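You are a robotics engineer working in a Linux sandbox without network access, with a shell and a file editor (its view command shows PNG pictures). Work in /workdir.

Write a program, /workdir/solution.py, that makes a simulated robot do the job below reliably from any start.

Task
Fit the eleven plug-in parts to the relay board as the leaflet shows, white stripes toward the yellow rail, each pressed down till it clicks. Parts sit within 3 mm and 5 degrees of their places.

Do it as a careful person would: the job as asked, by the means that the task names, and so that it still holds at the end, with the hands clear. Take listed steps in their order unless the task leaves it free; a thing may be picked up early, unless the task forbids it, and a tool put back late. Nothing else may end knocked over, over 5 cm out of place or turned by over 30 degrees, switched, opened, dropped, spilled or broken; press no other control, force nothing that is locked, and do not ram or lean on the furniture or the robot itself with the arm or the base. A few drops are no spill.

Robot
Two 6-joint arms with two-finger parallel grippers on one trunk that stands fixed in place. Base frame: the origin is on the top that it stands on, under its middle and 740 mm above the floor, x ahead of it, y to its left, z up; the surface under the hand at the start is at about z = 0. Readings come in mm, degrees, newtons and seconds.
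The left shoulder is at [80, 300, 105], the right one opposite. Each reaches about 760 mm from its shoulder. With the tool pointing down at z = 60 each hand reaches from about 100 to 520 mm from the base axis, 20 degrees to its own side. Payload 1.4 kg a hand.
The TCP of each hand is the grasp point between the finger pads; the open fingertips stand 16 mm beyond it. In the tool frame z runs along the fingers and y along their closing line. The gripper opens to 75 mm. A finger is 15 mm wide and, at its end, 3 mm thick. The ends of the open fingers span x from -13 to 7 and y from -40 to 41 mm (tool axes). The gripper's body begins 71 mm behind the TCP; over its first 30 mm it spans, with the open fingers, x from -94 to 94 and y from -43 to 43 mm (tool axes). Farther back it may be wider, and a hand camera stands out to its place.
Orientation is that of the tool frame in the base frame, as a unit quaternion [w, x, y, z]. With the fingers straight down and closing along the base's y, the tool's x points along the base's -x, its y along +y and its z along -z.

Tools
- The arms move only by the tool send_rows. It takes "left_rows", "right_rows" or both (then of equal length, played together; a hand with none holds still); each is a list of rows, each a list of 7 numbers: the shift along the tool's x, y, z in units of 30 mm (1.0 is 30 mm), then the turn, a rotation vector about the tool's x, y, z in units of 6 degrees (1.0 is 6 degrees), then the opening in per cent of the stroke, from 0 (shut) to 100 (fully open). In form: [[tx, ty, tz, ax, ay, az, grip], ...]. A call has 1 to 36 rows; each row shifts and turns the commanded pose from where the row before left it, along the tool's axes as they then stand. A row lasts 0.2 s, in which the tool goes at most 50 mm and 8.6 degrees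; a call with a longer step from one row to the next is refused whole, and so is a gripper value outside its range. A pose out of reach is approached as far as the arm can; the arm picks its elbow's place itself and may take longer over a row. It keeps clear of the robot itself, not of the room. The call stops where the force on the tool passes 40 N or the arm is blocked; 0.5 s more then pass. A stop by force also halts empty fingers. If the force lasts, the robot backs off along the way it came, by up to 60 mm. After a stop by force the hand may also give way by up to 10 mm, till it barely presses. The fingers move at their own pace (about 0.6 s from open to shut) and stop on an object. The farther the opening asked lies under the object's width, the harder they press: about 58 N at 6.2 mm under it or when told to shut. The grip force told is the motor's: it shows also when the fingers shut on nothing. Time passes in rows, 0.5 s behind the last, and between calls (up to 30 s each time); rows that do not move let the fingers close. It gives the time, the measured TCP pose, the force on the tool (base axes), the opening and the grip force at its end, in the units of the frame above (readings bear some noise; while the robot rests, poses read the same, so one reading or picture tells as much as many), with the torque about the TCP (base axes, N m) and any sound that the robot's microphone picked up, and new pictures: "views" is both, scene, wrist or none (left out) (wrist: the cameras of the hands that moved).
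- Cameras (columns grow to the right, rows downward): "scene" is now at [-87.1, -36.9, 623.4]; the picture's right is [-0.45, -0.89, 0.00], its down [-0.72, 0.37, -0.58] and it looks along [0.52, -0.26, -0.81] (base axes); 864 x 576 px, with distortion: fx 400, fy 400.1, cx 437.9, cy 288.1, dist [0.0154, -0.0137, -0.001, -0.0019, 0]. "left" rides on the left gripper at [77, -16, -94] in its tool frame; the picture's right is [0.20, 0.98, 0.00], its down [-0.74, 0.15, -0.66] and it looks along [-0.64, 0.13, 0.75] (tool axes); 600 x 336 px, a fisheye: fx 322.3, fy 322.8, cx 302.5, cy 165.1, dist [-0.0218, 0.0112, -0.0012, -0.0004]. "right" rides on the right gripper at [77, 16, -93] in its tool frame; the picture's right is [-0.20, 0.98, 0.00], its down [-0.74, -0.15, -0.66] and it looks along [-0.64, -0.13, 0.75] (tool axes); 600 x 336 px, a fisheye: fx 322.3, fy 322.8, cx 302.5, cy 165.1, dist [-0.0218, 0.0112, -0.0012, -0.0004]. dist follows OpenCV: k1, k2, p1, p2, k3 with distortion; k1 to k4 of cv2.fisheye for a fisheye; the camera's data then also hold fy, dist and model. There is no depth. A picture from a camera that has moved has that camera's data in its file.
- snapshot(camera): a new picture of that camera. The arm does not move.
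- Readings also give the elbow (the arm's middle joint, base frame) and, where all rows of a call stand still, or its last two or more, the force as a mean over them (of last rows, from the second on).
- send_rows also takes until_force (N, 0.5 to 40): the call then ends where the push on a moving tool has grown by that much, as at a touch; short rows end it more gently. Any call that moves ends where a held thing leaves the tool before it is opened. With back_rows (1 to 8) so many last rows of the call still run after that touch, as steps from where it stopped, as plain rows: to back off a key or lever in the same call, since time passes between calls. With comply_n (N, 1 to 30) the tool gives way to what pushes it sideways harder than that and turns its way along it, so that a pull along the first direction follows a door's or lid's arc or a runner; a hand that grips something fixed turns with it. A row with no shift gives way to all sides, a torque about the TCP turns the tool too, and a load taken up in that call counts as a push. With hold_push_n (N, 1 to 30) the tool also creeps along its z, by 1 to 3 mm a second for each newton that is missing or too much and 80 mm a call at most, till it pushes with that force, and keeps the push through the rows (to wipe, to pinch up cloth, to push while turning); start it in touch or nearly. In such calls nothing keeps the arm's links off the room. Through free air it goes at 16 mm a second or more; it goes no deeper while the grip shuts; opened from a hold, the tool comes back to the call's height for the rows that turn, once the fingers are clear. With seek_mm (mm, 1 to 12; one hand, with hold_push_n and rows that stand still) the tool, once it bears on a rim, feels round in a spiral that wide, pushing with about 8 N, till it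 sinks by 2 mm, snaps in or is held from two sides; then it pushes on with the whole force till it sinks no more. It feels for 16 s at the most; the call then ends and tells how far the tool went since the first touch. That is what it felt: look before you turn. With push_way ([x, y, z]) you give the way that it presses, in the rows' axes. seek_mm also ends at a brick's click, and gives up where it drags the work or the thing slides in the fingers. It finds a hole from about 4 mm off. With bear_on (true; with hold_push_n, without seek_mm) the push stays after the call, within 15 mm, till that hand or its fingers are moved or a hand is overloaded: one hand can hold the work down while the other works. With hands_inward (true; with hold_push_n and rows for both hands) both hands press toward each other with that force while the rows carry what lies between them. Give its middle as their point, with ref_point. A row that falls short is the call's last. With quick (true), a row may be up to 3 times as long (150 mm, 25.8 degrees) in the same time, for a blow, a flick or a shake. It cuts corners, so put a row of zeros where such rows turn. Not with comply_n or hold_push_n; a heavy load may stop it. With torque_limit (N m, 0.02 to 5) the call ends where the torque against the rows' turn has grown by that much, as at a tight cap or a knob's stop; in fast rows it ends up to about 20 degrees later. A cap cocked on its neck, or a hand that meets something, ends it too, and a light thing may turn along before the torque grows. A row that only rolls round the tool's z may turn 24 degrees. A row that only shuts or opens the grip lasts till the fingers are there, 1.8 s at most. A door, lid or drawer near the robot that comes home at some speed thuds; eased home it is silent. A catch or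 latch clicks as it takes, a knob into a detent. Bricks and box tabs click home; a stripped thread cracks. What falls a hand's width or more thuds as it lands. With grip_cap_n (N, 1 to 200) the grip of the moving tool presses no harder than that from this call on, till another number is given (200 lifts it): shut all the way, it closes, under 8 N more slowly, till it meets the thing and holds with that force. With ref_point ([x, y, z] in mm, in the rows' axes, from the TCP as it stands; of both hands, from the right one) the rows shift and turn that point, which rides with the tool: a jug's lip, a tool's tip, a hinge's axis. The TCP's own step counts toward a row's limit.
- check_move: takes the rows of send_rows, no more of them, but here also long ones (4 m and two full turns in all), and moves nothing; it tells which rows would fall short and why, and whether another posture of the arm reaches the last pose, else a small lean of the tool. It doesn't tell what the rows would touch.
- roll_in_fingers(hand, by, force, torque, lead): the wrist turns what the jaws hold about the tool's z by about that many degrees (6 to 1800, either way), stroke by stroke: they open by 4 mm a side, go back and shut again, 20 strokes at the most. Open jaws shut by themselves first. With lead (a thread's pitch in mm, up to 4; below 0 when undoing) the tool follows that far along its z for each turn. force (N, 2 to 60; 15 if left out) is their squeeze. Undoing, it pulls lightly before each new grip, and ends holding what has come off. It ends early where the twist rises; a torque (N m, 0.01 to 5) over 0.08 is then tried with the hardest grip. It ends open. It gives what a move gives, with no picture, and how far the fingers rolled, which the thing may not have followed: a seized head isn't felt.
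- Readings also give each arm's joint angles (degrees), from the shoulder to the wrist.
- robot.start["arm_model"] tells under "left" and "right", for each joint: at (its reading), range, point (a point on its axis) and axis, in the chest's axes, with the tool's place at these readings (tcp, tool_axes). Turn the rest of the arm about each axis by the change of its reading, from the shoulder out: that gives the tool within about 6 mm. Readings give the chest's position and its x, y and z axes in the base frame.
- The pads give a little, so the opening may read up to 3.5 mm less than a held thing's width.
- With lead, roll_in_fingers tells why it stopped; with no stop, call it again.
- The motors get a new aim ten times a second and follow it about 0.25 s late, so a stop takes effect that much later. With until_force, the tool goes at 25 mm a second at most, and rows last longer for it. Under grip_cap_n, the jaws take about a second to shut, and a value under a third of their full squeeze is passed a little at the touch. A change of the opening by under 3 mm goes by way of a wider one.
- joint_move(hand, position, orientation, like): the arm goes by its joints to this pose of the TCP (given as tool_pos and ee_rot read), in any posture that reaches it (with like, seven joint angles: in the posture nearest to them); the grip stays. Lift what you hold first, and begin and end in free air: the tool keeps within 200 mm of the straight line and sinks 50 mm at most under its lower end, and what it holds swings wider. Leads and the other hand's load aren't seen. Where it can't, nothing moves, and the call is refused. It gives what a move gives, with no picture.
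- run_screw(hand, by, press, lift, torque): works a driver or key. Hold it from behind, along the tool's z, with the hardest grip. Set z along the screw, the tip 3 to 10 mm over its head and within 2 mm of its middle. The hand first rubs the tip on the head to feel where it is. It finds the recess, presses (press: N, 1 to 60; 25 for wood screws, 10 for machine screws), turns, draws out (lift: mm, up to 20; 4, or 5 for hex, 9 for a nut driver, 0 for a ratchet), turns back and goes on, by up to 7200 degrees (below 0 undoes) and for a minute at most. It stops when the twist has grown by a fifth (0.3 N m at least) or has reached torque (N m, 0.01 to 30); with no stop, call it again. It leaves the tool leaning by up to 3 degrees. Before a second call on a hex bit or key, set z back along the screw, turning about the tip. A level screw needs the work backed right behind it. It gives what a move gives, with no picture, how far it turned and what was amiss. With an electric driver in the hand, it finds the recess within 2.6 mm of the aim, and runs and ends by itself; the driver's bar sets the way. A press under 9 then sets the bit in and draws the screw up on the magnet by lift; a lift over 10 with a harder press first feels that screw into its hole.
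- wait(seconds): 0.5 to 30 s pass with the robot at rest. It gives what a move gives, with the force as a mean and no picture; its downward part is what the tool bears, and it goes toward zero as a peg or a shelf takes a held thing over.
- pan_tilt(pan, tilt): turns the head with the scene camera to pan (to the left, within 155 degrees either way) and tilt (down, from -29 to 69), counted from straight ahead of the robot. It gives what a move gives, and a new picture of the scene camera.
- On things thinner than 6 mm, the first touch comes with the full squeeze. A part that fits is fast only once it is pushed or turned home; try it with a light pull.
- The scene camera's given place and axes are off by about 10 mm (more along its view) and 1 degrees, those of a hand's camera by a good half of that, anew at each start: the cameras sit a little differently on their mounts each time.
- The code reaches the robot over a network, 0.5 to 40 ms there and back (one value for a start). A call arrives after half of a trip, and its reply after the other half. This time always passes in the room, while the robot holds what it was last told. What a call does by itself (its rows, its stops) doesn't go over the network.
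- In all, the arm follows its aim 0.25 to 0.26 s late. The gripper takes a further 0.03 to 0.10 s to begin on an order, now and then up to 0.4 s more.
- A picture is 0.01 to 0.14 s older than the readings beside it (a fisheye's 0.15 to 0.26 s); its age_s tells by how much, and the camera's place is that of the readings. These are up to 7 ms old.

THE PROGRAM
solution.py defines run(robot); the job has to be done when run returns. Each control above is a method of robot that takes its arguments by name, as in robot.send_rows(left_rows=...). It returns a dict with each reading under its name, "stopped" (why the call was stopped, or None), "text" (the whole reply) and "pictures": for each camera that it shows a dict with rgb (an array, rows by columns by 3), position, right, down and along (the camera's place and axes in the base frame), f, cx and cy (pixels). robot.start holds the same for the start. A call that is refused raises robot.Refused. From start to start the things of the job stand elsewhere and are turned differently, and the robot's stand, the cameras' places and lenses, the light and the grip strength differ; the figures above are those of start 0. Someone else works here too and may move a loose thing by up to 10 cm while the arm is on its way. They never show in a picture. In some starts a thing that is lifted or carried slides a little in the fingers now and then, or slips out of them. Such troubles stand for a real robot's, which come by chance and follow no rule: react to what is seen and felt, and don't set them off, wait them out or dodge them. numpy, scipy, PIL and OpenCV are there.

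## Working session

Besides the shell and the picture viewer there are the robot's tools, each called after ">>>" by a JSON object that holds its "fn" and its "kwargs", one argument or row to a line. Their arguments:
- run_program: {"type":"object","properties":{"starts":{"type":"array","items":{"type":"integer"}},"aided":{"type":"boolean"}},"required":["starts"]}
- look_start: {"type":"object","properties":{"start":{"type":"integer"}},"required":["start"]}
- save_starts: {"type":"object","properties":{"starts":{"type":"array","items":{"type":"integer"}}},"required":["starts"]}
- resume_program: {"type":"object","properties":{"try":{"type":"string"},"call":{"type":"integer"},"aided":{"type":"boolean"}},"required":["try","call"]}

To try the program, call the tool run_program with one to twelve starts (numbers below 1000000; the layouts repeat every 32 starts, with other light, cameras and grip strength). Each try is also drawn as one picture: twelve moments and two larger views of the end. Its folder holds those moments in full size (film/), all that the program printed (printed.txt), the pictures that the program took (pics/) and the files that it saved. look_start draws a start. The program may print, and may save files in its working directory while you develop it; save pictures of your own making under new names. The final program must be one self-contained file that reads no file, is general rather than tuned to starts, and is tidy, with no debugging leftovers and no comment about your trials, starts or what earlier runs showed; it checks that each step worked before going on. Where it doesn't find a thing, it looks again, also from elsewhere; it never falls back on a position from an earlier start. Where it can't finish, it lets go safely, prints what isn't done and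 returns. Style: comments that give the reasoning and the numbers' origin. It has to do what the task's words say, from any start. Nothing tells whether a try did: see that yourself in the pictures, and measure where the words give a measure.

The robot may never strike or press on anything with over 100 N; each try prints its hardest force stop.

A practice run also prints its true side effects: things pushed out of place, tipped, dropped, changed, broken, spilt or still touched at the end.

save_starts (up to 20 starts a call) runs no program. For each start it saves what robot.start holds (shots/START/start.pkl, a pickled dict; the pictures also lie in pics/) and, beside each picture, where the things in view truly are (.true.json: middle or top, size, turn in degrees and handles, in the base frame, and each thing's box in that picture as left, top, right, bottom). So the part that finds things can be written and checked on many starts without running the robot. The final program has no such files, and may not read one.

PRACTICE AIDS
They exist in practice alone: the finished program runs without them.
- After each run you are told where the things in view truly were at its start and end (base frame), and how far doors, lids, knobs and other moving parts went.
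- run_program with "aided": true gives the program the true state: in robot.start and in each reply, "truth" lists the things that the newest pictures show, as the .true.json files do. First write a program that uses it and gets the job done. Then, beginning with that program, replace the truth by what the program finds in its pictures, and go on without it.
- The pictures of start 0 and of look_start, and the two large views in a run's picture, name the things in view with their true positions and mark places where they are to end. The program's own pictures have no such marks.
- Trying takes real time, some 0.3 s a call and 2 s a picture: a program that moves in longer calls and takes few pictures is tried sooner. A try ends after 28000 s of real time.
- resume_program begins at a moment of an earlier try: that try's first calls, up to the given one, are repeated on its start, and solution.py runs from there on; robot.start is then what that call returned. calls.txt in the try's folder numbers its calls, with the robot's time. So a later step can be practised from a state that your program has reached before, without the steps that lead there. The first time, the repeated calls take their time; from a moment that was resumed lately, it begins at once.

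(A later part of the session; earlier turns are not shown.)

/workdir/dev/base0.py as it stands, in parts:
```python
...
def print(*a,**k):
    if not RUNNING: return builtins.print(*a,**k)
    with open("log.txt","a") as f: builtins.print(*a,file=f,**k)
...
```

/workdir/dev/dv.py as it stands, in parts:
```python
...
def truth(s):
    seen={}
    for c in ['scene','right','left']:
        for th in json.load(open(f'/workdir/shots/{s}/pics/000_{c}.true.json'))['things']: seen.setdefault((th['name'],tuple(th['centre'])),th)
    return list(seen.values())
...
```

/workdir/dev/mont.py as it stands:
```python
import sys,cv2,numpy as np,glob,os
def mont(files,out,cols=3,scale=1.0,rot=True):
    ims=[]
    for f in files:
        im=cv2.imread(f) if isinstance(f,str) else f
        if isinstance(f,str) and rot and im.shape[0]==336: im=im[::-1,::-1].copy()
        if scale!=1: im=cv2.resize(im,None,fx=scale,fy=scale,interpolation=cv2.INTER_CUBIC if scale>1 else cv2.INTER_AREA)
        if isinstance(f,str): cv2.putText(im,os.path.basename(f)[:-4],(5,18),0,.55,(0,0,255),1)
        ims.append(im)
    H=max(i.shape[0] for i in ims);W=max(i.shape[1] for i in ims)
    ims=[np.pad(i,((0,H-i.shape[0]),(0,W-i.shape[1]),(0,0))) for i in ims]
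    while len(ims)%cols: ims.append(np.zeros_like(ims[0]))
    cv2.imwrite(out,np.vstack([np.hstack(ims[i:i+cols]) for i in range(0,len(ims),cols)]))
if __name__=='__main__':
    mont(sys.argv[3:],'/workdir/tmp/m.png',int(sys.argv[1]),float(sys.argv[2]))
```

```bash
cd /workdir; cat src/10_geometry.py src/20_models.py
```

```text
import itertools

import cv2
import numpy as np
from scipy.spatial import ConvexHull
from scipy.spatial.transform import Rotation

UP = np.array([0.0, 0.0, 1.0])


# ------------------------------------------------------------------------------ poses
# Lengths are in mm. A pose is a 4 x 4 matrix; angles are in degrees unless said otherwise.

def turn(rotvec):
    """Rotation matrix of a rotation vector in radians."""
    return cv2.Rodrigues(np.asarray(rotvec, float))[0]


def rotvec_of(rotation):
    return Rotation.from_matrix(rotation).as_rotvec()


def angle_of(rotation):
    return np.degrees(np.arccos(np.clip((np.trace(rotation[:3, :3]) - 1) / 2, -1, 1)))


def about_x(angle):
    return turn([np.radians(angle), 0, 0])


def about_y(angle):
    return turn([0, np.radians(angle), 0])


def about_z(angle):
    return turn([0, 0, np.radians(angle)])


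def pose(rotation=np.eye(3), position=(0, 0, 0)):
    result = np.eye(4)
    result[:3, :3] = rotation
    result[:3, 3] = position
    return result


def inverse(frame):
    return pose(frame[:3, :3].T, -frame[:3, :3].T @ frame[:3, 3])


def apply(frame, points):
    return np.asarray(points, float) @ frame[:3, :3].T + frame[:3, 3]


def shifted(frame, shift):
    return pose(frame[:3, :3], frame[:3, 3] + shift)


def twisted(frame, twist, pivot):
    """The frame shifted by twist[:3] and turned about the pivot by twist[3:] (radians)."""
    rotation = turn(twist[3:])
    return pose(rotation, pivot - rotation @ pivot + twist[:3]) @ frame


def twist_between(start, end, pivot):
    """The twist for which twisted(start, twist, pivot) is end."""
    motion = end @ inverse(start)
    return np.r_[apply(motion, pivot) - pivot, rotvec_of(motion[:3, :3])]


def unit(vectors):
    vectors = np.asarray(vectors, float)
    return vectors / (np.linalg.norm(vectors, axis=-1, keepdims=True) + 1e-12)


def heading_of(vector):
    return np.degrees(np.arctan2(vector[1], vector[0]))


def wrapped(angle):
    return (angle + 180) % 360 - 180


def stiffness(shift, angle):
    """Information matrix of a twist, from its standard deviations in mm and degrees."""
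    return np.diag(np.r_[np.ones(3) * shift, np.radians(np.ones(3) * angle)] ** -2.0)


# ----------------------------------------------------------------------------- shapes
# Colours of surfaces that face up, in pictures balanced so that the bench has BENCH_COLOUR.

BENCH_COLOUR = np.array([116.0, 134.0, 142.0])
MATERIALS = dict(
    bench=BENCH_COLOUR, pcb=(32, 100, 55), rail=(210, 170, 45), steel=(155, 152, 140),
    black=(40, 38, 38), beige=(195, 170, 140), header=(48, 118, 60), hole=(15, 15, 15),
    white=(220, 214, 200), orange=(220, 122, 45), blue=(80, 148, 208), red=(200, 42, 36),
    yellow=(220, 180, 32), purple=(110, 52, 135), green=(60, 148, 82), finger=(54, 53, 52),
    pink=(210, 148, 148), metal=(150, 148, 140), paper=(215, 210, 198), ink=(60, 45, 35))
MATERIAL = {name: index for index, name in enumerate(MATERIALS)}
COLOURS = np.array(list(MATERIALS.values()), float)


def box(material, xs, ys, zs):
    return material, np.array(list(itertools.product(xs, ys, zs)), float)


def span(middle, half):
    return middle - half, middle + half


def cylinder(material, x, y, radius, zs, sides=12):
    angles = (np.arange(sides) + 0.5) * 2 * np.pi / sides
    return material, np.array([[x + radius * np.cos(a), y + radius * np.sin(a), z]
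                               for a in angles for z in zs])


class Shape:
    """A union of convex solids, each given as (material, corner points)."""

    def __init__(self, solids, spacing=2.0):
        self.solids = solids
        self.corners = np.vstack([points for _, points in solids])
        planes, lines, count = [], [], 0
        for _, points in solids:
            facets = ConvexHull(points).equations
            repeated = np.tril(np.abs(facets[:, None] - facets).max(2) < 1e-4, -1).any(1)
            planes.append(facets[~repeated])
            touches = (np.abs(points @ planes[-1][:, :3].T + planes[-1][:, 3]) < 1e-4) * 1
            lines.append(count + np.argwhere(np.tril(touches @ touches.T >= 2, -1)))
            count += len(points)
        sizes = [len(faces) for faces in planes]
        self.planes = np.vstack(planes)
        self.first = np.cumsum([0] + sizes[:-1])
        self.faces = self.first[:, None] + np.minimum(np.arange(max(sizes)),
                                                      np.array(sizes)[:, None] - 1)
        self.material = np.repeat([MATERIAL[name] for name, _ in solids], sizes)
        self.middles = np.array([(p.max(0) + p.min(0)) / 2 for _, p in solids])
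        self.radii = np.array([np.linalg.norm(p - middle, axis=1).max() + 0.1
                               for (_, p), middle in zip(solids, self.middles)])
        self.low, self.high = self.corners.min(0), self.corners.max(0)
        self.middle = (self.low + self.high) / 2
        self._sample_edges(np.vstack(lines), spacing)

    def _sample_edges(self, lines, spacing):
        """Points along the edges; long edges get them up to three times as far apart."""
        lengths = np.linalg.norm(self.corners[lines[:, 1]] - self.corners[lines[:, 0]], axis=1)
        counts = (lengths / np.clip(lengths / 25, spacing, 3 * spacing)).astype(int)
        counts = np.where(lengths < 1.2, 0, np.maximum(counts, 1))
        ends = np.repeat(lines, counts, axis=0)
        share = np.concatenate([(np.arange(n) + 0.5) / max(n, 1) for n in counts])[:, None]
        points = self.corners[ends[:, 0]] * (1 - share) + self.corners[ends[:, 1]] * share
        outside = self.distance(points) > -1e-3
        self.edge_ends, self.edge_share = ends[outside], share[outside]
        self.edge_points = points[outside]
        self.edge_ways = unit(self.corners[ends[:, 1]] - self.corners[ends[:, 0]])[outside]

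    def distance(self, points):
        """Distance of points from the shape (a lower bound); negative inside."""
        heights = self.planes[:, :3] @ points.T + self.planes[:, 3:]
        return heights[self.faces].max(1).min(0)

    def cast(self, origin, rays):
        """Depth and face of the first hit of each ray; inf and -1 where it misses."""
        depth, face = np.full(len(rays), np.inf), np.full(len(rays), -1)
        toward = self.middles - origin
        ray, solid = np.nonzero(np.maximum(rays @ toward.T, 0) ** 2
                                > (toward ** 2).sum(1) - self.radii ** 2)
        if len(ray):
            heights = self.planes[:, :3] @ origin + self.planes[:, 3]
            planes = self.faces[solid]
            slope = np.einsum("ijk,ik->ij", self.planes[planes, :3], rays[ray]) + 1e-12
            reach = -heights[planes] / slope
            entries = np.where(slope < 0, reach, -np.inf)
            entry = entries.max(1)
            hits = np.flatnonzero((entry > 0) & (entry < np.where(slope > 0, reach, np.inf).min(1)))
            hits = hits[np.argsort(-entry[hits])]
            depth[ray[hits]] = entry[hits]
            face[ray[hits]] = planes[hits, entries[hits].argmax(1)]
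        return depth, face


def cast(bodies, origin, rays):
    """Depth, body index, material and normal of what the rays meet among (shape, pose) pairs."""
    depth, body = np.full(len(rays), 1e5), np.full(len(rays), -1)
    material, normal = np.full(len(rays), MATERIAL["bench"]), np.tile(UP, (len(rays), 1))
    for index, (shape, frame) in enumerate(bodies):
        rotation = frame[:3, :3]
        reach, face = shape.cast((origin - frame[:3, 3]) @ rotation, rays @ rotation)
        nearer = np.flatnonzero(reach < depth)
        depth[nearer], body[nearer] = reach[nearer], index
        material[nearer] = shape.material[face[nearer]]
        normal[nearer] = shape.planes[face[nearer], :3] @ rotation.T
    return depth, body, material, normal


def shaded(material, normal):
    """Expected colour: the light comes from above, upright faces get about 0.62 of it."""
    return COLOURS[material] * (0.62 + 0.38 * np.clip(normal[:, 2:], -0.3, 1))


# ------------------------------------------------------------------------ the hardware
# The measures below were taken from close pictures of the board, the parts and the fingers.
# Board frame: origin on the bench under the board's middle, x to the right when the yellow
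# rail is in front, y away from the rail.

PCB_TOP = 21.6
# name: x, y, half width, half depth, rim above the PCB, material
SOCKETS = {
    "K1": (-84, 46, 12.7, 15.75, 15.4, "black"), "K2": (-34, 46, 12.7, 15.75, 15.4, "black"),
    "K3": (16, 46, 12.7, 15.75, 15.4, "black"), "K4": (66, 46, 12.7, 15.75, 15.4, "black"),
    "F1": (-84, -6, 16.7, 6.75, 15.4, "black"), "F2": (-28, -6, 16.7, 6.75, 15.4, "black"),
    "U1": (36, -6, 22.45, 14.95, 16.0, "beige"), "BZ1": (98, -12, 13.0, 16.45, 15.8, "beige"),
    "X1": (-84, -56, 10.0, 6.85, 9.0, "header"), "X2": (-24, -56, 17.5, 6.85, 9.0, "header"),
    "X3": (40, -56, 12.5, 6.85, 9.0, "header")}
SOCKET_FLOOR = PCB_TOP + 7.75
# The slots in the sockets' floors, by the socket's first letter: x, y, half length.
SLOTS = {"K": [(0, 9, 2.6), (-5.5, 1, 2.6), (5.5, 1, 2.6), (-5.5, -9, 2.6), (5.5, -9, 2.6)],
         "F": [(-8, 0, 4.7), (8, 0, 4.7)], "U": [(0, 7.9, 8.1), (0, -7.9, 15.7)],
         "B": [(0, 7, 2.1), (-5, -6, 2.1), (5, -6, 2.1)], "X": []}


def board_base():
    """The fixture's plate, the PCB and the two rails."""
    return [box("steel", (-147, 147), (-90, 90), (0, 4)),
            box("pcb", (-124.6, 124.6), (-78, 78), (PCB_TOP - 1.6, PCB_TOP)),
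            box("rail", (-125, 125), (-88, -78), (4, PCB_TOP + 0.4)),
            box("steel", (-125, 125), (78, 88), (4, PCB_TOP + 0.1))]


def socket_solids(name):
    """Four walls that slope inward at the top, a floor, and its slots."""
    x, y, wide, deep, rim, material = SOCKETS[name]
    profile = [(0, PCB_TOP), (0, PCB_TOP + rim), (2, PCB_TOP + rim - 3), (2, PCB_TOP)]
    solids = []
    for side in (-1, 1):
        for signs in ([(-1, side), (1, side)], [(side, -1), (side, 1)]):
            solids.append((material, np.array([[x + a * (wide - inset), y + b * (deep - inset), z]
                                               for a, b in signs for inset, z in profile])))
    if SLOTS[name[0]]:
        solids.append(box(material, span(x, wide - 2), span(y, deep - 2), (PCB_TOP, SOCKET_FLOOR)))
    return solids + [box("hole", span(x + a, half), span(y + b, 0.9),
                         (SOCKET_FLOOR - 1, SOCKET_FLOOR + 0.05)) for a, b, half in SLOTS[name[0]]]


BOARD = Shape(board_base() + [s for name in SOCKETS for s in socket_solids(name)], 2.5)
BLOCK = Shape([box("pink", (-85, 85), (-70, 70), (0, 12))])

# Tool frame: z along the fingers, y along their closing line, the camera on the +x side.
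# Sections of a finger from its tip backward: z, back x, front x, inner y, outer y.
FINGER_SECTIONS = [(13.9, -6.6, 5.4, 0, 2.9), (-13.2, -29.6, 5.7, 0.8, 7.5),
                   (-50.8, -63.6, 5.8, 3.2, 23.2), (-64.3, -63.6, 4.9, 3.2, 24.1)]


def finger_solids(side, opening, grown=0.0):
    rings = [np.array([[x, side * (y + opening / 2), z + (grown if z > 0 else 0)]
                       for x in (back - grown, front + grown) for y in (inner - grown, outer + grown)])
             for z, back, front, inner, outer in FINGER_SECTIONS]
    return [("finger", np.vstack(pair)) for pair in zip(rings, rings[1:])]
```

```bash
cd /workdir; cat src/30_picture.py src/50_find.py; cat dev/build.py dev/dv.py
```

```text
# --------------------------------------------------------------------------- pictures

# Brightness, red against green and yellow against blue, weighted to like noise.
OPPONENT = np.array([[1 / 3, 1 / 3, 1 / 3], [0.9, -0.9, 0], [0.375, 0.375, -0.75]], np.float32)


def log_chroma(rgb):
    logs = np.log(np.asarray(rgb, np.float32) + 4)
    return np.stack([logs[..., 0] - logs[..., 1], logs[..., 2] - logs[..., 1]], -1)


class Picture:
    """A picture with its lens and its camera's pose; `fingers` are the bodies that hide it."""

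    def __init__(self, data):
        self.raw = data["rgb"]
        self.size = np.array(self.raw.shape[1::-1])
        self.fisheye = data["model"] == "fisheye"
        self.focal = np.array([data["f"], data["fy"]])
        self.centre = np.array([data["cx"], data["cy"]])
        self.distortion = np.array(data["dist"], float)
        axes = np.array([data["right"], data["down"], data["along"]]).T
        self.pose = pose(Rotation.from_matrix(axes).as_matrix(), data["position"])
        self.fingers = []

    @property
    def eye(self):
        return self.pose[:3, 3]

    def project(self, points):
        local = (np.asarray(points, float) - self.eye) @ self.pose[:3, :3]
        k = self.distortion
        if self.fisheye:
            radius = np.hypot(local[..., 0], local[..., 1]) + 1e-9
            angle = np.arctan2(radius, local[..., 2])
            a2 = angle * angle
            bent = angle * (1 + a2 * (k[0] + a2 * (k[1] + a2 * (k[2] + a2 * k[3]))))
            return local[..., :2] * (bent / radius)[..., None] * self.focal + self.centre
        x, y = np.moveaxis(local[..., :2] / np.maximum(local[..., 2:], 1e-3), -1, 0)
        r2 = np.minimum(x * x + y * y, 3)
        gain = 1 + r2 * (k[0] + r2 * (k[1] + r2 * k[4]))
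        flat = np.stack([x * gain + 2 * k[2] * x * y + k[3] * (r2 + 2 * x * x),
                         y * gain + 2 * k[3] * x * y + k[2] * (r2 + 2 * y * y)], -1)
        return flat * self.focal + self.centre

    def rays(self, pixels):
        pixels = np.asarray(pixels, float)
        matrix = np.array([[self.focal[0], 0, self.centre[0]],
                           [0, self.focal[1], self.centre[1]], [0, 0, 1]])
        undistort = cv2.fisheye.undistortPoints if self.fisheye else cv2.undistortPoints
        flat = undistort(np.ascontiguousarray(pixels.reshape(-1, 1, 2)), matrix, self.distortion)
        local = unit(np.c_[flat[:, 0], np.ones(len(flat))])
        return (local @ self.pose[:3, :3].T).reshape(*pixels.shape[:-1], 3)

    def on_level(self, pixels, z):
        rays = self.rays(pixels)
        return self.eye + rays * ((z - self.eye[2]) / np.minimum(rays[..., 2:], -1e-3))

    def shows(self, pixels, margin=0):
        return ((pixels >= margin) & (pixels <= self.size - 1 - margin)).all(-1)

    @staticmethod
    def sample(image, pixels, method=cv2.INTER_LINEAR):
        """Values of an image at an (n, m, 2) array of pixels."""
        return cv2.remap(image, pixels.astype(np.float32), None, method,
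                         borderMode=cv2.BORDER_REPLICATE)

    def bench_tint(self):
        """The commonest chroma on the strip between the arms' bases, which is bare bench."""
        grid = np.stack(np.meshgrid(np.arange(90, 330, 3.0), np.arange(-260, 260, 3.0), 0), -1)
        pixels = self.project(grid[:, :, 0])
        colours = self.sample(self.raw, pixels)[self.shows(pixels)]
        chroma = log_chroma(colours[colours.mean(1) > 65])
        # Colour casts move the bench by up to 0.2; the pink blocks and the board lie farther.
        chroma = chroma[np.abs(chroma - log_chroma(BENCH_COLOUR)).max(1) < 0.25]
        tint = np.median(chroma, 0)
        for radius in (0.1, 0.05, 0.03):
            tint = np.median(chroma[np.linalg.norm(chroma - tint, axis=1) < radius], 0)
        return tint

    def balance(self, tint):
        """Scale the colours so that the bench gets BENCH_COLOUR. A camera keeps its tint, but
        sets its exposure anew for each picture."""
        few = self.raw[::4, ::4].reshape(-1, 3)
        bench = few[(np.linalg.norm(log_chroma(few) - tint, axis=1) < 0.05) & (few[:, 1] > 50)]
        level = np.percentile(bench[:, 1], 60) if len(bench) > 150 else 150.0
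        seen = (level + 4) * np.exp([tint[0], 0, tint[1]]) - 4
        self.rgb = self.raw * (BENCH_COLOUR / seen).astype(np.float32)
        self.features = cv2.GaussianBlur(self.rgb @ OPPONENT.T, (0, 0), 0.6)


# ------------------------------------------------------------- fitting shapes to edges

class Edges:
    """The edges of a body that a picture should show, with the step in colour across each."""

    def __init__(self, picture, shape, frame, others=(), outline_only=False):
        self.picture = picture
        bodies = [(shape, frame), *others, *picture.fingers]
        eye, pixel = picture.eye, 1 / picture.focal[0]
        points, ways = apply(frame, shape.edge_points), shape.edge_ways @ frame[:3, :3].T
        depth, rays = np.linalg.norm(points - eye, axis=1), unit(points - eye)
        across = np.cross(rays, ways)
        keep = np.flatnonzero(picture.shows(picture.project(points), 4)
                              & (np.linalg.norm(across, axis=1) > 0.25)
                              & (rays @ picture.pose[:3, 2] > 0.3))
        keep = keep[cast(bodies, eye, rays[keep])[0] > depth[keep] - 0.5]
        across = unit(across)

        def beside(offsets):
            fan = np.vstack([rays[keep] + across[keep] * (pixel * d) for d in offsets])
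            return [a.reshape(len(offsets), len(keep), *a.shape[1:]) for a in cast(bodies, eye, fan)]

        # A true edge has different surfaces on its two sides, the nearer one being the body's.
        reach, body, material, normal = beside((-0.1, 0.1))
        own = np.where(reach[0] < reach[1], body[0], body[1]) == 0
        differs = material[0] != material[1]
        if not outline_only:
            differs |= ((normal[0] * normal[1]).sum(1) < 0.8) | (np.abs(reach[0] - reach[1]) > 3)
        keep = keep[own & differs & (np.abs(reach.min(0) - depth[keep]) < 0.5)]
        # It can be measured if both sides stay even for 2.5 pixels and no finger is near.
        _, body, material, normal = beside((-2.5, -1, 1, 2.5, -4, 4))
        colour = (shaded(material.ravel(), normal.reshape(-1, 3)) @ OPPONENT.T).reshape(6, -1, 3)
        step = (colour[2] + colour[3] - colour[1] - colour[0]) / 2
        size = np.linalg.norm(step, axis=1)
        uneven = (np.linalg.norm(colour[0] - colour[1], axis=1)
                  + np.linalg.norm(colour[2] - colour[3], axis=1))
        good = (uneven < 0.5 * size + 1) & (size > 6) & ~(body > len(others)).any(0)
        self.index, self.step = keep[good], step[good]
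        self.crease = (material[1] == material[2])[good]
        self.local = shape.edge_points[self.index]
        points = points[self.index]
        pixels = picture.project(points)
        along = unit(picture.project(points + 0.2 * ways[self.index]) - pixels)
        self.normals = np.c_[-along[:, 1], along[:, 0]]
        outward = picture.project(points + 0.2 * across[self.index]) - pixels
        self.normals *= np.sign((outward * self.normals).sum(1))[:, None]

    def match(self, frame, reach):
        """Find each edge within `reach` pixels of where the pose puts it, and weigh the find."""
        pixels = self.picture.project(apply(frame, self.local))
        self.found, self.weight = pixels, np.zeros(len(pixels))
        if not len(pixels):
            return
        offsets = np.arange(-reach - 1.5, reach + 1.51, 0.5)
        line = pixels[:, None] + offsets[:, None] * self.normals[:, None]
        along = (self.normals[:, ::-1] * [1, -1])[:, None]
        profile = sum(Picture.sample(self.picture.features, line + d * along, cv2.INTER_CUBIC)
                      for d in (-1.2, 0, 1.2)) / 3
        slope, offsets = profile[:, 4:] - profile[:, :-4], offsets[2:-2]
        size = np.linalg.norm(self.step, axis=1)
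        rise = np.einsum("ijk,ik->ij", slope, unit(self.step))
        # Which of two faces of one material is the brighter depends on the lamps.
        rise = np.where(self.crease[:, None], np.maximum(rise, -0.5 * rise), rise)
        score = rise * np.clip(rise / (np.linalg.norm(slope, axis=2) + 1e-6), 0, 1) ** 2
        inner = score[:, 1:-1]
        peaks = np.where((inner >= score[:, :-2]) & (inner > score[:, 2:]), inner, 0)
        merit = np.minimum(peaks / (0.45 * size[:, None]), 1) + 1e-4 * peaks
        best = (merit * np.exp(-0.7 * (offsets[1:-1] / reach) ** 2)).argmax(1)
        rows = np.arange(len(best))
        before, top, after = (rise[rows, best + k] for k in range(3))
        vertex = np.clip(0.5 * (before - after) / np.minimum(before - 2 * top + after, -1e-6), -1, 1)
        self.found = pixels + (offsets[best + 1] + 0.5 * vertex)[:, None] * self.normals
        strength = peaks[rows, best]
        self.weight = np.clip((strength - 2) / 14, 0, 1) * np.clip(strength / (0.25 * size), 0, 1)

    def misses(self, frame):
        """How far the edges found lie from those of the pose, in pixels."""
        return ((self.found - self.picture.project(apply(frame, self.local))) * self.normals).sum(1)

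    def slopes(self, frame, pivot):
        """Pixels that each edge moves for each part of a twist about the pivot."""
        points = apply(frame, self.local)
        moved = self.picture.project(points + 0.01 * np.eye(3)[:, None])
        gradient = ((moved - self.picture.project(points)) * self.normals).sum(2).T / 0.01
        return np.c_[gradient, np.cross(points - pivot, gradient)]


class Fit:
    """The pose of a shape that agrees best with the edges in the pictures and with a prior."""

    # Neighbouring edge points share their errors, so each counts as if good to one pixel only.
    PIXEL_ERROR = 1.0

    def __init__(self, pictures, shape, start, prior, reaches, others=(), pivot=None,
                 expected=None, outline_only=False):
        expected = start if expected is None else expected
        self.pivot = apply(expected, shape.middle) if pivot is None else pivot
        self.pose, made_at = start, None
        for reach in reaches:
            moved = np.inf if made_at is None else np.abs(
                apply(self.pose, shape.corners) - apply(made_at, shape.corners)).max()
            if moved > 1.5:
                made_at = self.pose
                self.edges = [Edges(p, shape, self.pose, others, outline_only) for p in pictures]
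            for edges in self.edges:
                edges.match(self.pose, reach)
            weight = np.concatenate([edges.weight for edges in self.edges])
            miss = np.concatenate([edges.misses(self.pose) for edges in self.edges])
            slopes = np.vstack([edges.slopes(self.pose, self.pivot) for edges in self.edges])
            pull = prior @ twist_between(self.pose, expected, self.pivot)
            twist = np.zeros(6)
            for scale in (0.6, 0.4, 0.25, 0.2, 0.2):
                trust = weight / (1 + ((miss - slopes @ twist) / (scale * reach + 0.5)) ** 2) ** 2
                weighted = slopes.T * (trust / self.PIXEL_ERROR ** 2)
                self.information = weighted @ slopes
                twist = np.linalg.solve(self.information + prior, weighted @ miss + pull)
            self.pose = twisted(self.pose, twist, self.pivot)
        close = weight * np.exp(-0.5 * ((miss - slopes @ twist) / 0.8) ** 2)
        due = np.concatenate([np.where(edges.crease, 0.3, 1) for edges in self.edges])
        self.matched = (close * due).sum()
        self.share = self.matched / max(due.sum(), 1)


# ------------------------------------------------------------------ finding the fixtures

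def ramp(value, low, high):
    return np.clip((value - low) / (high - low), 0, 1)


def likeness(rgb, material):
    """From 0 to 1: how much each pixel looks like the material, in light or shade."""
    red, green, blue = np.moveaxis(np.log(rgb + 12), -1, 0)
    if material == "pcb":
        return ramp(green - red, 0.3, 0.55) * ramp(green - blue, 0.1, 0.3)
    if material == "rail":
        return ramp(green - blue, 0.4, 0.7) * ramp(green - red, -0.45, -0.3) * ramp(red - green, -0.1, 0.05)
    if material == "pink":
        return ramp(red - green, 0.12, 0.25) * ramp(-np.abs(green - blue), -0.25, -0.15) * ramp(green - red, -0.7, -0.55)
    if material == "black":
        return ramp(-rgb.max(-1), -75, -55)
    if material == "beige":
        return ramp(red - blue, 0.12, 0.25) * ramp(blue - red, -0.65, -0.5) * ramp(green - blue, 0.05, 0.12)
    raise KeyError(material)


def lay_template(picture, patches, low, high, yaws, cell):
    """Score a flat pattern at every place between the corners `low` and `high` and at every
    yaw. A patch is (material, z, weight, rectangles). Gives the scores, xs and ys."""
    half = int(max(np.hypot(max(map(abs, xs)), max(map(abs, ys)))
                   for *_, rectangles in patches for xs, ys in rectangles) / cell) + 1
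    xs, ys = (np.arange(a - half * cell, b + half * cell + 1e-6, cell) for a, b in zip(low, high))
    grid = np.stack(np.meshgrid(xs, ys, indexing="ij"), -1)
    maps = []
    for material, z, _, _ in patches:
        points = np.dstack([grid, np.full(grid.shape[:2], z)])
        pixels = picture.project(points)
        seen = picture.shows(pixels)
        if picture.fingers:
            rays = unit(points - picture.eye).reshape(-1, 3)
            seen &= cast(picture.fingers, picture.eye, rays)[1].reshape(seen.shape) < 0
        likely = likeness(Picture.sample(picture.rgb, pixels), material)
        maps.append(np.where(seen, likely - 0.3, 0).astype(np.float32))
    local = np.stack(np.meshgrid(*[np.arange(-half, half + 1) * cell] * 2, indexing="ij"), -1)
    scores = []
    for yaw in yaws:
        x, y = np.moveaxis(local @ about_z(yaw)[:2, :2], -1, 0)
        score = 0
        for (_, _, weight, rectangles), seen in zip(patches, maps):
            mask = sum(ramp(np.minimum(x - xa, xb - x), -cell / 2, cell / 2)
                       * ramp(np.minimum(y - ya, yb - y), -cell / 2, cell / 2)
                       for (xa, xb), (ya, yb) in rectangles).astype(np.float32)
            score = score + weight * cv2.matchTemplate(seen, mask / mask.sum(), cv2.TM_CCORR)
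        scores.append(score)
    return np.array(scores), xs[half:-half], ys[half:-half]


def best_laid(scores, xs, ys, yaws):
    turned, i, j = np.unravel_index(scores.argmax(), scores.shape)
    return pose(about_z(yaws[turned]), (xs[i], ys[j], 0)), scores.max()


def border(wide, deep, width):
    """Four rectangles that frame one of the given half sizes."""
    return [((-wide, wide), (deep, deep + width)), ((-wide, wide), (-deep - width, -deep)),
            ((wide, wide + width), (-deep, deep)), ((-wide - width, -wide), (-deep, deep))]


def socket_patches(material):
    return [(span(x, wide), span(y, deep))
            for x, y, wide, deep, _, made_of in SOCKETS.values() if made_of == material]


BOARD_PATTERN = [("pcb", PCB_TOP, 1.5, [((-125, 125), (-78, 78))]),
                 ("pcb", PCB_TOP, -1.0, border(128, 82, 14)),
                 ("rail", PCB_TOP, 0.6, [((-125, 125), (-88, -78))]),
                 ("black", PCB_TOP + 8, 0.5, socket_patches("black")),
                 ("beige", PCB_TOP + 8, 0.4, socket_patches("beige"))]

import sys,glob
src=''.join(open(f).read() for f in sorted(glob.glob('/workdir/src/*.py')))
open('/workdir/dev/lib.py','w').write(src)
if len(sys.argv)>1:
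    open('/workdir/solution.py','w').write(src+''.join('\n\n'+open('/workdir/dev/'+f).read() for f in sys.argv[1:] if f!='final'))
import os,sys,pickle,json,glob,time
os.environ['OMP_NUM_THREADS']='1';os.environ['OPENBLAS_NUM_THREADS']='1'
sys.path.insert(0,'/workdir/dev');os.chdir('/workdir')
from lib import *
import lib
from mont import mont
np.set_printoptions(precision=2,suppress=True,linewidth=200)
def shot(s): return pickle.load(open(f'/workdir/shots/{s}/start.pkl','rb'))
def truth(s):
    seen={}
    for c in ['scene','right','left']:
        for th in json.load(open(f'/workdir/shots/{s}/pics/000_{c}.true.json'))['things']: seen.setdefault((th['name'],tuple(th['centre'])),th)
    return list(seen.values())
def show(P,pts=(),sc=2,crop=None,gamma=.8):
    im=P.rgb;o=np.zeros(2)
    if crop is not None:
        c,r=crop;o=np.round(c).astype(int)-r
        im=np.pad(im,((2*r,2*r),(2*r,2*r),(0,0)))[max(0,o[1]+2*r):max(0,o[1]+4*r),max(0,o[0]+2*r):max(0,o[0]+4*r)]
        if im.shape[:2]!=(2*r,2*r): im=np.zeros((2*r,2*r,3),np.float32)
    im=cv2.resize(im[:,:,::-1],None,fx=sc,fy=sc,interpolation=cv2.INTER_CUBIC)
    im=np.clip((np.maximum(im,0)/255.)**gamma*255,0,255).astype(np.uint8)
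    for uv,col in zip(pts,[(0,0,255),(255,0,255),(0,255,255),(255,255,0)]*9):
        for u in np.reshape(uv,(-1,2))-o:
            if np.abs(u).max()<5000:cv2.circle(im,(int((u[0]+.5)*sc*16-8),int((u[1]+.5)*sc*16-8)),12,col,-1,cv2.LINE_AA,4)
    return im
def outline(P,S,T,others=()):
    e=Edges(P,S,T,others);return P.project(apply(T,e.local))
def label(im,t,y=14): 
    cv2.putText(im,str(t),(3,y),0,.45,(0,0,0),3);cv2.putText(im,str(t),(3,y),0,.45,(255,255,255),1);return im
```

```bash
cd /workdir; cat dev/base0.py dev/ds.py dev/kfit.py dev/ba_fing.py dev/exp3.py dev/exp4.py
```

```text
import time, pickle, os, sys, builtins
_LOGF=[]
def print(*a,**k):
    if not RUNNING: return builtins.print(*a,**k)
    with open("log.txt","a") as f: builtins.print(*a,file=f,**k)
RUNNING=[]
import numpy as np, cv2
from scipy.spatial.transform import Rotation as Rot

def rv(v): return cv2.Rodrigues(np.asarray(v,float))[0]
def logR(R): return Rot.from_matrix(R).as_rotvec()
def q2R(q): return Rot.from_quat([q[1],q[2],q[3],q[0]]).as_matrix()
def R2q(R):
    q=Rot.from_matrix(R).as_quat(); return [q[3],q[0],q[1],q[2]]
def T_(R,p):
    T=np.eye(4);T[:3,:3]=R;T[:3,3]=p;return T
def Rz(d): return rv([0,0,np.radians(d)])
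def Ry(d): return rv([0,np.radians(d),0])
def Rx(d): return rv([np.radians(d),0,0])
DOWN=np.diag([-1.,1,-1])
def tool(p,yaw=0,pitch=0,roll=0):
    # pitch>0: fingers point outward (along heading)
    return T_(Rz(yaw)@Ry(-pitch)@Rx(roll)@DOWN,p)

class Kin:
    def __init__(s,m,chest):
        idx=[0,1,3,4,5,6]
        s.at=np.radians(np.array(m['at'])[idx]); s.rng=np.radians(np.array(m['range'])[idx])
        s.pt=np.array(m['point'])[idx]+chest; s.ax=np.array(m['axis'])[idx]
        s.ax/=np.linalg.norm(s.ax,axis=1)[:,None]
        R=np.array(m['tool_axes']).T; u,_,v=np.linalg.svd(R)
        s.T0=T_(u@v,np.array(m['tcp'])+chest)
    def fk(s,q,jac=False):
        T=np.eye(4);A=[];P=[]
        for i in range(6):
            A.append(T[:3,:3]@s.ax[i]);P.append(T[:3,:3]@s.pt[i]+T[:3,3])
            R=rv(s.ax[i]*(q[i]-s.at[i])); T=T@T_(R,s.pt[i]-R@s.pt[i])
        T=T@s.T0
        if not jac: return T
        A=np.array(A);P=np.array(P)
        return T,np.vstack([np.cross(A,T[:3,3]-P).T,A.T]),P
    def ik(s,T,q0,n=60):
        q=q0.copy();W=np.array([1,1,1,200,200,200.])
        for _ in range(n):
            F,J,_=s.fk(q,True)
            e=np.r_[T[:3,3]-F[:3,3],logR(T[:3,:3]@F[:3,:3].T)]*W
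            if np.linalg.norm(e)<.05:break
            J=J*W[:,None]
            d=J.T@np.linalg.solve(J@J.T+25*np.eye(6),e)
            d*=min(1,.4/np.abs(d).max())
            q=np.clip(q+d,s.rng[:,0],s.rng[:,1])
        return q,np.linalg.norm(e)

class Bot:
    def __init__(s,robot):
        RUNNING.append(1);s.r=robot;s.last=robot.start;s.log=[]
        ch=np.array(robot.start['chest position'])
        s.kin={h:Kin(robot.start['arm_model'][h],ch) for h in('left','right')} if 'arm_model' in robot.start else None
        s.cmd={h:s.pose(h) for h in('left','right')}
        s.grip={'left':100,'right':100}
    def pose(s,h): return T_(q2R(s.last[h+'_ee_rot']),s.last[h+'_tool_pos'])
    def q(s,h): return np.radians(np.array(s.last[h+'_joint angles'])[[0,1,3,4,5,6]])
    def note(s,r,tag=''):
        s.last={**s.last,**r}
        s.log.append((tag,{k:v for k,v in r.items()},{h:s.cmd[h].copy() for h in s.cmd}))
        return r
    def rows(s,A,B,g,step=40,rstep=7):
        d=np.linalg.norm(B[:3,3]-A[:3,3]);w=logR(A[:3,:3].T@B[:3,:3])
        n=int(max(1,np.ceil(d/step),np.ceil(np.degrees(np.linalg.norm(w))/rstep)))
        out=[];R=A[:3,:3]
        for i in range(n):
            out.append([*map(float,R.T@(B[:3,3]-A[:3,3])/n/30),*map(float,np.degrees(w)/n/6),g]);R=R@rv(w/n)
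        return out
    def go(s,h,T,g=None,step=40,tag='',hold=0,**kw):
        if g is not None:s.grip[h]=g
        rows=s.rows(s.cmd[h],T,s.grip[h],step)+[[0,0,0,0,0,0,s.grip[h]]]*hold
        s.cmd[h]=T.copy()
        while rows:
            r=s.note(s.r.send_rows(**{h+'_rows':rows[:36]},**kw),tag);rows=rows[36:]
        M=s.pose(h)
        print(tag,h,'t%.1f'%r['clock'],'err',np.round(M[:3,3]-T[:3,3],1),np.round(np.degrees(logR(M[:3,:3]@T[:3,:3].T)),2),'F',r[h+'_ft_force'],'w',r[h+'_width'],r['stopped'])
        return r
    def snap(s,c,tag=''):
        return s.note(s.r.snapshot(camera=c),tag)
    def save(s):
        pickle.dump(s.log,open('log.pkl','wb'))
    def mv(s,h,T,g=None,tag='',hold=0,step=40,lin=False,**kw):
        """joint-space move from the tracked command"""
        k=s.kin[h]
        if g is not None:s.grip[h]=g
        q0,_=k.ik(s.cmd[h],s.q(h)); q1,e=k.ik(T,q0)
        if e>1: print('UNREACH',tag,e); return None
        n=1
        while True:
            P=[s.cmd[h]]+[k.fk(q0+(q1-q0)*(i+1)/n) for i in range(n-1)]+[T]
            rows=[r for a,b_ in zip(P,P[1:]) for r in s.rows(a,b_,s.grip[h],step)]
            if len(rows)==n or lin:break
            n+=1
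        rows+=[[0,0,0,0,0,0,s.grip[h]]]*hold
        s.cmd[h]=T.copy()
        while rows:
            r=s.r.send_rows(**{h+'_rows':rows[:36]},**kw);rows=rows[36:]
            s.note(r,tag)
        M=s.pose(h)
        short=[v for kk,v in r.items() if 'reach' in kk]
        print(tag,h,'t%.1f'%r['clock'],'p',M[:3,3],'err',np.round(M[:3,3]-T[:3,3],1),np.round(np.degrees(logR(M[:3,:3]@T[:3,:3].T)),2),'F',r[h+'_ft_force'],'w',r[h+'_width'],r['stopped'],short)
        if short or r['stopped']: s.cmd[h]=M
        return r
    def look(s,h,T,tag=''):
        if s.mv(h,T,tag=tag,hold=1): s.snap(h,tag)
np.set_printoptions(precision=2,suppress=True,linewidth=200)
class Cam:
    def __init__(s,p,T=None):
        s.img=p.get('rgb'); s.fish=p['model']=='fisheye'
        s.f=np.array([p['f'],p['fy']]);s.c=np.array([p['cx'],p['cy']]);s.d=np.array(p['dist'],float)
        R=np.array([p['right'],p['down'],p['along']]).T;u,_,v=np.linalg.svd(R)
        s.T=T_(u@v,p['position']) if T is None else T
    def pc(s,X):
        X=np.asarray(X,float)
        if s.fish:
            r=np.hypot(X[...,0],X[...,1])+1e-9;t=np.arctan2(r,X[...,2]);t2=t*t;k=s.d
            xy=X[...,:2]*(t*(1+t2*(k[0]+t2*(k[1]+t2*(k[2]+t2*k[3]))))/r)[...,None]
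        else:
            z=np.maximum(X[...,2],1e-3);x=X[...,0]/z;y=X[...,1]/z;r2=np.minimum(x*x+y*y,3);k1,k2,p1,p2,k3=s.d
            g=1+r2*(k1+r2*(k2+r2*k3))
            xy=np.stack([x*g+2*p1*x*y+p2*(r2+2*x*x),y*g+p1*(r2+2*y*y)+2*p2*x*y],-1)
        return xy*s.f+s.c
    def proj(s,P): return s.pc((np.asarray(P,float)-s.T[:3,3])@s.T[:3,:3])
    def rayc(s,uv):
        uv=np.asarray(uv,float);sh=uv.shape[:-1]
        K=np.array([[s.f[0],0,s.c[0]],[0,s.f[1],s.c[1]],[0,0,1]])
        u=uv.reshape(-1,1,2)
        xy=(cv2.fisheye.undistortPoints(u,K,s.d) if s.fish else cv2.undistortPoints(u,K,s.d)).reshape(-1,2)
        d=np.c_[xy,np.ones(len(xy))];d/=np.linalg.norm(d,axis=1)[:,None]
        return d.reshape(*sh,3)
    def ray(s,uv): return s.rayc(uv)@s.T[:3,:3].T
    def hit(s,uv,z=0):
        d=s.ray(uv);o=s.T[:3,3];return o+d*((z-o[2])/d[...,2])[...,None]
    def warp(s,P,interp=cv2.INTER_CUBIC):
        uv=s.proj(P).astype(np.float32);return cv2.remap(s.img,uv[...,0],uv[...,1],interp)
import sys,json; sys.path.insert(0,'/workdir/dev')
from base0 import *
from mont import mont
def views(run,cam='right',tag=None):
    L=pickle.load(open(f'/workdir/runs/{run}/log.pkl','rb'));out=[];last={}
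    prevq=None
    for t,r,c in L:
        if cam+'_tool_pos' in r:
            prev=last; last=r
        if cam in r.get('pictures',{}) and (tag is None or t==tag):
            C=Cam(r['pictures'][cam]);C.tag=t
            if cam!='scene':
                C.tool=T_(q2R(last[cam+'_ee_rot']),last[cam+'_tool_pos']);C.q=np.radians(np.array(last[cam+'_joint angles'])[[0,1,3,4,5,6]])
                C.qprev=np.radians(np.array(prev[cam+'_joint angles'])[[0,1,3,4,5,6]]) if prev else C.q
                C.w=last[cam+'_width']
            C.truth=r.get('truth')
            out.append(C)
    return out
import sys; sys.path.insert(0,'/workdir/dev')
from ds import *
from scipy.optimize import least_squares
def se3(x): return T_(rv(np.radians(x[3:])),x[:3])
def levers(k,q):
    F,J,P=k.fk(q,True);A=J[3:].T
    # point masses: elbow, wrist, gripper
    pts=[(P[2],1.3,2),(P[3],1.0,3),(P[4],.5,4),((F@[-40,0,-110,1])[:3],.9,6)]
    tau=np.zeros(6)
    for p,m,n in pts:
        for i in range(min(n,6)): tau[i]+=A[i]@np.cross(p-P[i],[0,0,-9.81*m])/1000
    return tau
def fit(k,obs,B0,X0,use,verbose=True):
    tau=np.array([levers(k,o[1]) for o in obs]);sg=np.array([np.sign(o[1]-o[2]) for o in obs])
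    def model(x,q,t,s):
        dq=x[12:18]+x[18:24]*t+x[24:30]*s+x[30:36]*np.tanh(t/.1)+x[36:42]*(q-k.at)
        return np.linalg.inv(B0@se3(x[:6]))@k.fk(q+np.radians(dq))@X0@se3(x[6:12])
    sig=np.r_[[20,20,3,.01,.01,5],[6]*3,[1]*3,[3]*6,[1 if 'g' in use else 1e-4]*6,[1 if 'b' in use else 1e-4]*6,[1 if 's' in use else 1e-4]*6,[1 if 'k' in use else 1e-4]*6]
    def res(x,pr=True):
        r=[]
        for o,t,s in zip(obs,tau,sg):
            M=model(x,o[1],t,s);r.append(np.r_[(M[:3,3]-o[0][:3,3])/.7,np.degrees(logR(M[:3,:3]@o[0][:3,:3].T))/.2])
        return np.r_[np.ravel(r),x/sig] if pr else np.array(r)*[.7,.7,.7,.2,.2,.2]
    x=least_squares(res,np.zeros(42),loss='soft_l1',x_scale=sig,max_nfev=30).x
    r=res(x,False)
    if verbose:
        print(use,'med',np.median(np.abs(r),0)*1.48,'rms',r.std(0))
        for n,v in zip(('B','X','off','grav','back','sgn','gain'),x.reshape(7,6)):
            if np.abs(v).max()>.002:print('   ',n,v)
    return x,model,r
if __name__=='__main__':
    G,D=pickle.load(open('tmp/ba2.pkl','rb'));d=pickle.load(open('shots/0/start.pkl','rb'))
    k=Kin(d['arm_model']['right'],np.array(d['chest position']))
    print(np.sort([s[-1][1] for s in D]))
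    obs=[(T,q,qp) for T,T0,tl,q,qp,s in D if s[1]>.35];X0=np.linalg.inv(D[0][2])@D[0][1];B0=T_(Rz(-90),[340,-300,0])
    for use in sys.argv[1:]:
        x,model,r=fit(k,obs,B0,X0,use)
    pickle.dump([model(x,q,levers(k,q),np.sign(q-qp)) for T,T0,tl,q,qp,s in D],open('tmp/init.pkl','wb'))
import sys; sys.path.insert(0,'/workdir/dev')
from ds import *
from eng0 import *
G=dict(z0=12,x0=4,t0=2.5,b0=-6,zb=12,z1=-20,x1=6,t1=6.5,b1=-20,i1=0,z2=-58,x2=7,t2=21,b2=-45,i2=1,z3=-70,x3=7,t3=22,b3=-55,i0=0)
def solids(g,sg):
    s0=[[g['x0'],g['i0'],g['z0']],[g['x0'],g['t0'],g['z0']],[g['b0'],g['i0'],g['zb']],[g['b0'],g['t0'],g['zb']]]
    def sec(k,i):return [[x,y,g['z'+k]] for x in(g['x'+k],g['b'+k]) for y in(g['i'+i],g['t'+k])]
    s1,s2,s3=sec('1','1'),sec('2','2'),sec('3','2')
    return [(np.array(a)*[1,sg,1],'finger') for a in(s0+s1,s1+s2,s2+s3)]
V=[];X0={}
for s in range(32):
    d=pickle.load(open(f'shots/{s}/start.pkl','rb'))
    for h in('left','right'):
        C=Cam(d['pictures'][h]);C.tool=T_(q2R(d[h+'_ee_rot']),d[h+'_tool_pos']);C.w=d[h+'_width'];C.g=(s,h);V.append(C)
for s in(3,7):
    for h in('left','right'):
        for C in views(f'007_start{s}',h,'fing')[1:4]: C.g=(s,h);V.append(C)
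for h in('left','right'):
    a=np.array([np.linalg.inv(C.tool)@C.T for C in V if C.g[1]==h]);u,_,v=np.linalg.svd(a.mean(0)[:3,:3]);X0[h]=T_(u@v,a.mean(0)[:3,3]);print(h,X0[h][:3].round(4).tolist(),a[:,:3,3].std(0))
gs=sorted({C.g for C in V});X={g:X0[g[1]].copy() for g in gs};keys=list(G);ng=len(keys)
for it,rng in enumerate((24,20,14,10,6,4,3,3,2,2,2)):
    S={sg:Shape(solids(G,sg)) for sg in(-1,1)};dP={}
    for sg in S:
        dP[sg]=np.array([S[sg].pts(np.vstack([v for v,m in solids({**G,k:G[k]+1},sg)]))-S[sg].P for k in keys])
    n=ng+6*len(gs);A=np.zeros((n,n));bb=np.zeros(n);st=[]
    for C in V:
        C.T=X[C.g];sc=[(S[sg],T_(np.eye(3),[0,sg*C.w/2,0])) for sg in(-1,1)];i=gs.index(C.g);C.e=[];Js=[];os_=[];ws=[]
        for j,sg in enumerate((-1,1)):
            e=edges(C,sc,j);e={k:v[~e['same']] for k,v in e.items()};off,w=search(C,e,rng);Jp=jac(C,e['P'],e['nr']);C.e.append(e)
            Js.append(np.c_[np.einsum('gnk,nk->ng',dP[sg][:,e['k']],Jp),-np.c_[Jp,np.cross(e['P']-C.T[:3,3],Jp)]]);os_.append(off);ws.append(w)
        J=np.vstack(Js);off=np.concatenate(os_);w=np.concatenate(ws);Jc=J[:,ng:];x=np.zeros(6)
        for _ in range(8):
            r=off-Jc@x;ww=w/(1+(r/(.25*rng+.4))**2)**2
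            x=np.linalg.solve(Jc.T@(Jc*ww[:,None])+np.diag([.5]*3+[1e5]*3),Jc.T@(ww*off))
        idx=np.r_[np.arange(ng),ng+6*i+np.arange(6)]
        A[np.ix_(idx,idx)]+=J.T@(J*ww[:,None]);bb[idx]+=J.T@(ww*off);st.append((len(off),(w*(np.abs(r)<1)).sum()/len(off),np.sqrt((ww*r*r).sum()/ww.sum())))
    dev=[]
    for i,g in enumerate(gs):
        d=np.r_[X[g][:3,3]-X0[g[1]][:3,3],logR(X[g][:3,:3]@X0[g[1]][:3,:3].T)];lam=np.array([1/9]*3+[1/.007**2]*3)*(3 if it>3 else 20);idx=ng+6*i+np.arange(6)
        A[idx,idx]+=lam;bb[idx]-=lam*d;dev.append(d)
    for j,k in enumerate(keys):A[j,j]+=1e6 if k in('z3','i0') else 5
    x=np.linalg.solve(A,bb)
    for j,k in enumerate(keys):G[k]+=x[j]
    for i,g in enumerate(gs):X[g]=twist(x[ng+6*i:ng+6*i+6],X[g][:3,3])@X[g]
    st=np.array(st);dev=np.array(dev)*[1,1,1,57,57,57];print(it,st.mean(0),np.sort(st[:,1])[:4],dev.mean(0),dev.std(0))
print({k:round(float(v),2) for k,v in G.items()})
print('start0 right',dev[gs.index((0,'right'))],dev[gs.index((0,'right'))][:3]@X0['right'][:3,:3])
mont([draw(V[i],V[i].e,1.6) for i in(0,7,66,74)],'tmp/m.png',2)
def run(robot):
    b=Bot(robot)
    try:
        h='left'
        for g in (100,0):
          for pitch,spin in ((0,0),(30,0),(45,0),(60,0),(75,0),(60,90),(75,90),(75,-90),(60,115),(60,45)):
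            if g==0 and pitch not in (0,45,75): continue
            r=400 if pitch<10 else 470
            p=np.array([60+r*np.cos(np.radians(-5)),300+r*np.sin(np.radians(-5)),125 if pitch else 60])
            T=tool(p,-5,pitch)@T_(Rz(spin),[0,0,0])
            if not b.mv(h,T,g=g,tag='over'): continue
            T2=T.copy();T2[2,3]=-15
            b.mv(h,T2,tag=f'TOUCH g{g} p{pitch} s{spin}',step=10,until_force=9)
            if pitch in (60,75) and spin in (0,90) and g: b.snap('scene')
            b.mv(h,T,tag='over')
        b.mv(h,tool([380,300,120],0,10),g=100)
        h='right'
        b.mv(h,tool([250,-450,150],0,10),tag='up')
        rng=np.random.default_rng(0);n=0
        while n<44:
            yaw=rng.uniform(-110,110) if n%2 else rng.uniform(-30,30)
            T=tool([rng.uniform(270,380),rng.uniform(-400,-200),rng.uniform(60,140)],0,rng.uniform(-20,25),rng.uniform(-12,12))@T_(Rz(yaw),[0,0,0])
            if b.kin[h].ik(T,b.q(h))[1]>.5: continue
            b.look(h,T,tag='board');n+=1
    finally:
        b.save()
def run(robot):
    b=Bot(robot)
    try:
        truth=robot.start['truth']
        for h,sy in (('left',1),('right',-1)):
            T=tool([330,300*sy,140],0,8) if h=='left' else tool([200,-450,140],-40,8)
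            for g in (100,75,50,25,0):
                b.mv(h,T,g=g,hold=5,tag='fing');b.snap(h,'fing')
            b.mv(h,T,g=100,hold=3)
        h='right'
        for t in truth:
            if t['name'] in('kitting block','leaflet'):continue
            c=np.array(t['centre']);d=c[:2]-[60,-300];r=np.hypot(*d);hd=np.degrees(np.arctan2(d[1],d[0]))
            if r>430 or c[1]>-60 or c[0]>440:continue
            b.mv(h,tool([*(np.array([60,-300])+d/r*max(r,250)),130],hd,10),tag='over')
            for az,pit in ((-115,0),(-70,20),(-35,0),(0,30),(0,-15),(35,0),(70,20),(115,0)):
                T=tool([0,0,0],hd+az,pit)
                T[:3,3]=c-T[:3,:3]@np.array([35,5,20.])
                T[2,3]=max(T[2,3],62)
                if b.kin[h].ik(T,b.q(h))[1]>.5:continue
                b.look(h,T,tag='part '+t['name'])
            b.mv(h,tool([*(np.array([60,-300])+d/r*max(r,250)),130],hd,10),tag='over')
    finally:
        b.save()
```

View /workdir/start0/pics/000_scene.png

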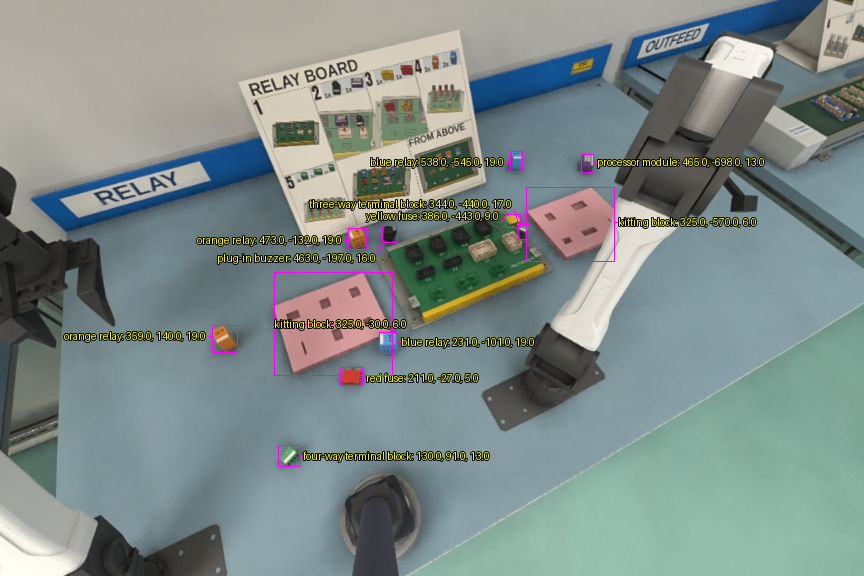

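```bash
cd /workdir; export OMP_NUM_THREADS=1; cat > tmp/a.py <<'E'
import sys;sys.path.insert(0,'/workdir/dev')
from dv import *
short=lambda n:{'plug-in buzzer':'BZ','processor module':'U','red fuse':'Fr','yellow fuse':'Fy','blue relay':'Kb','orange relay':'Ko','three-way terminal block':'X3','four-way terminal block':'X4','six-way terminal block':'X6'}.get(n,n)
print(json.load(open('shots/0/pics/000_scene.true.json'))['things'][3])
for s in range(32):
    o=[];n=0
    for t in truth(s):
        if t['name'] in('kitting block','leaflet'):continue
        n+=1
        c=np.array(t['centre']);rr=np.hypot(c[0]-60,c[1]+300);rl=np.hypot(c[0]-60,c[1]-300);r=min(rr,rl)
        tl=t.get('tilt',0);f='fuse' in t['name']
        tags=''
        if r>600:tags+=' r%d'%r
        if r<150:tags+=' near%d'%r
        if (not f and tl>3) or (f and abs(tl-88)>4):tags+=' t%d z%d'%(tl,c[2])
        if tags:o.append(short(t['name'])+tags)
    print(s,n,'; '.join(o))
E
python3 tmp/a.py
```

```text
{'name': 'blue relay', 'centre': [538.0, -545.0, 19.0], 'size': [21.0, 27.0, 38.0], 'yaw': -112.0, 'tilt': 0, 'foot_top_z': [0.0, 38.0], 'box': [510, 151, 522, 171]}
0 11 
1 10 Kb t65 z15; U t20 z16
2 11 X3 t11 z14; X6 r707
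3 11 Ko t78 z17; Kb r686
4 11 Ko near145; BZ t90 z11; X3 r657
5 11 Ko near142; Kb t90 z11
6 11 Kb t90 z11; Fr t94 z8; BZ t118 z14
7 11 Kb near95
8 11 
9 11 Kb near120; BZ near145
10 11 Fr t109 z9; U r733
11 11 Ko t95 z13
12 11 Fy t107 z13; BZ t90 z14
13 11 Kb near125
14 11 Ko t65 z18; Kb near112; U t20 z16; X6 near118
15 11 Kb t90 z14; Ko t82 z12; Ko near117; Fy r711; U t14 z15; X3 r608
16 11 Kb r736 t90 z14
17 11 
18 11 U r745; BZ t39 z16; X6 r732; X4 t90 z8
19 11 Kb t90 z14; Kb r716; Fy r613; X3 r682; X6 t90 z8
20 10 Fy r609; BZ t90 z14; X3 r646
21 11 Fy r756; X6 t90 z8
22 11 Fr t0 z21; U r715; X3 r661
23 11 Fy t108 z9; BZ near145; X6 near133
24 11 Ko t90 z11; X6 r623
25 11 Ko t90 z11; Fy r612; U r718
26 11 Kb r633; Fr t109 z9; Fy r643; BZ near124; X6 t90 z8
27 11 Ko t66 z18; Kb r726
28 11 U t14 z15; X3 r655
29 11 Kb r744
30 11 Kb t90 z11; Fy r731
31 11 Ko near101; Fy t123 z12; U r675; X6 t90 z8
```

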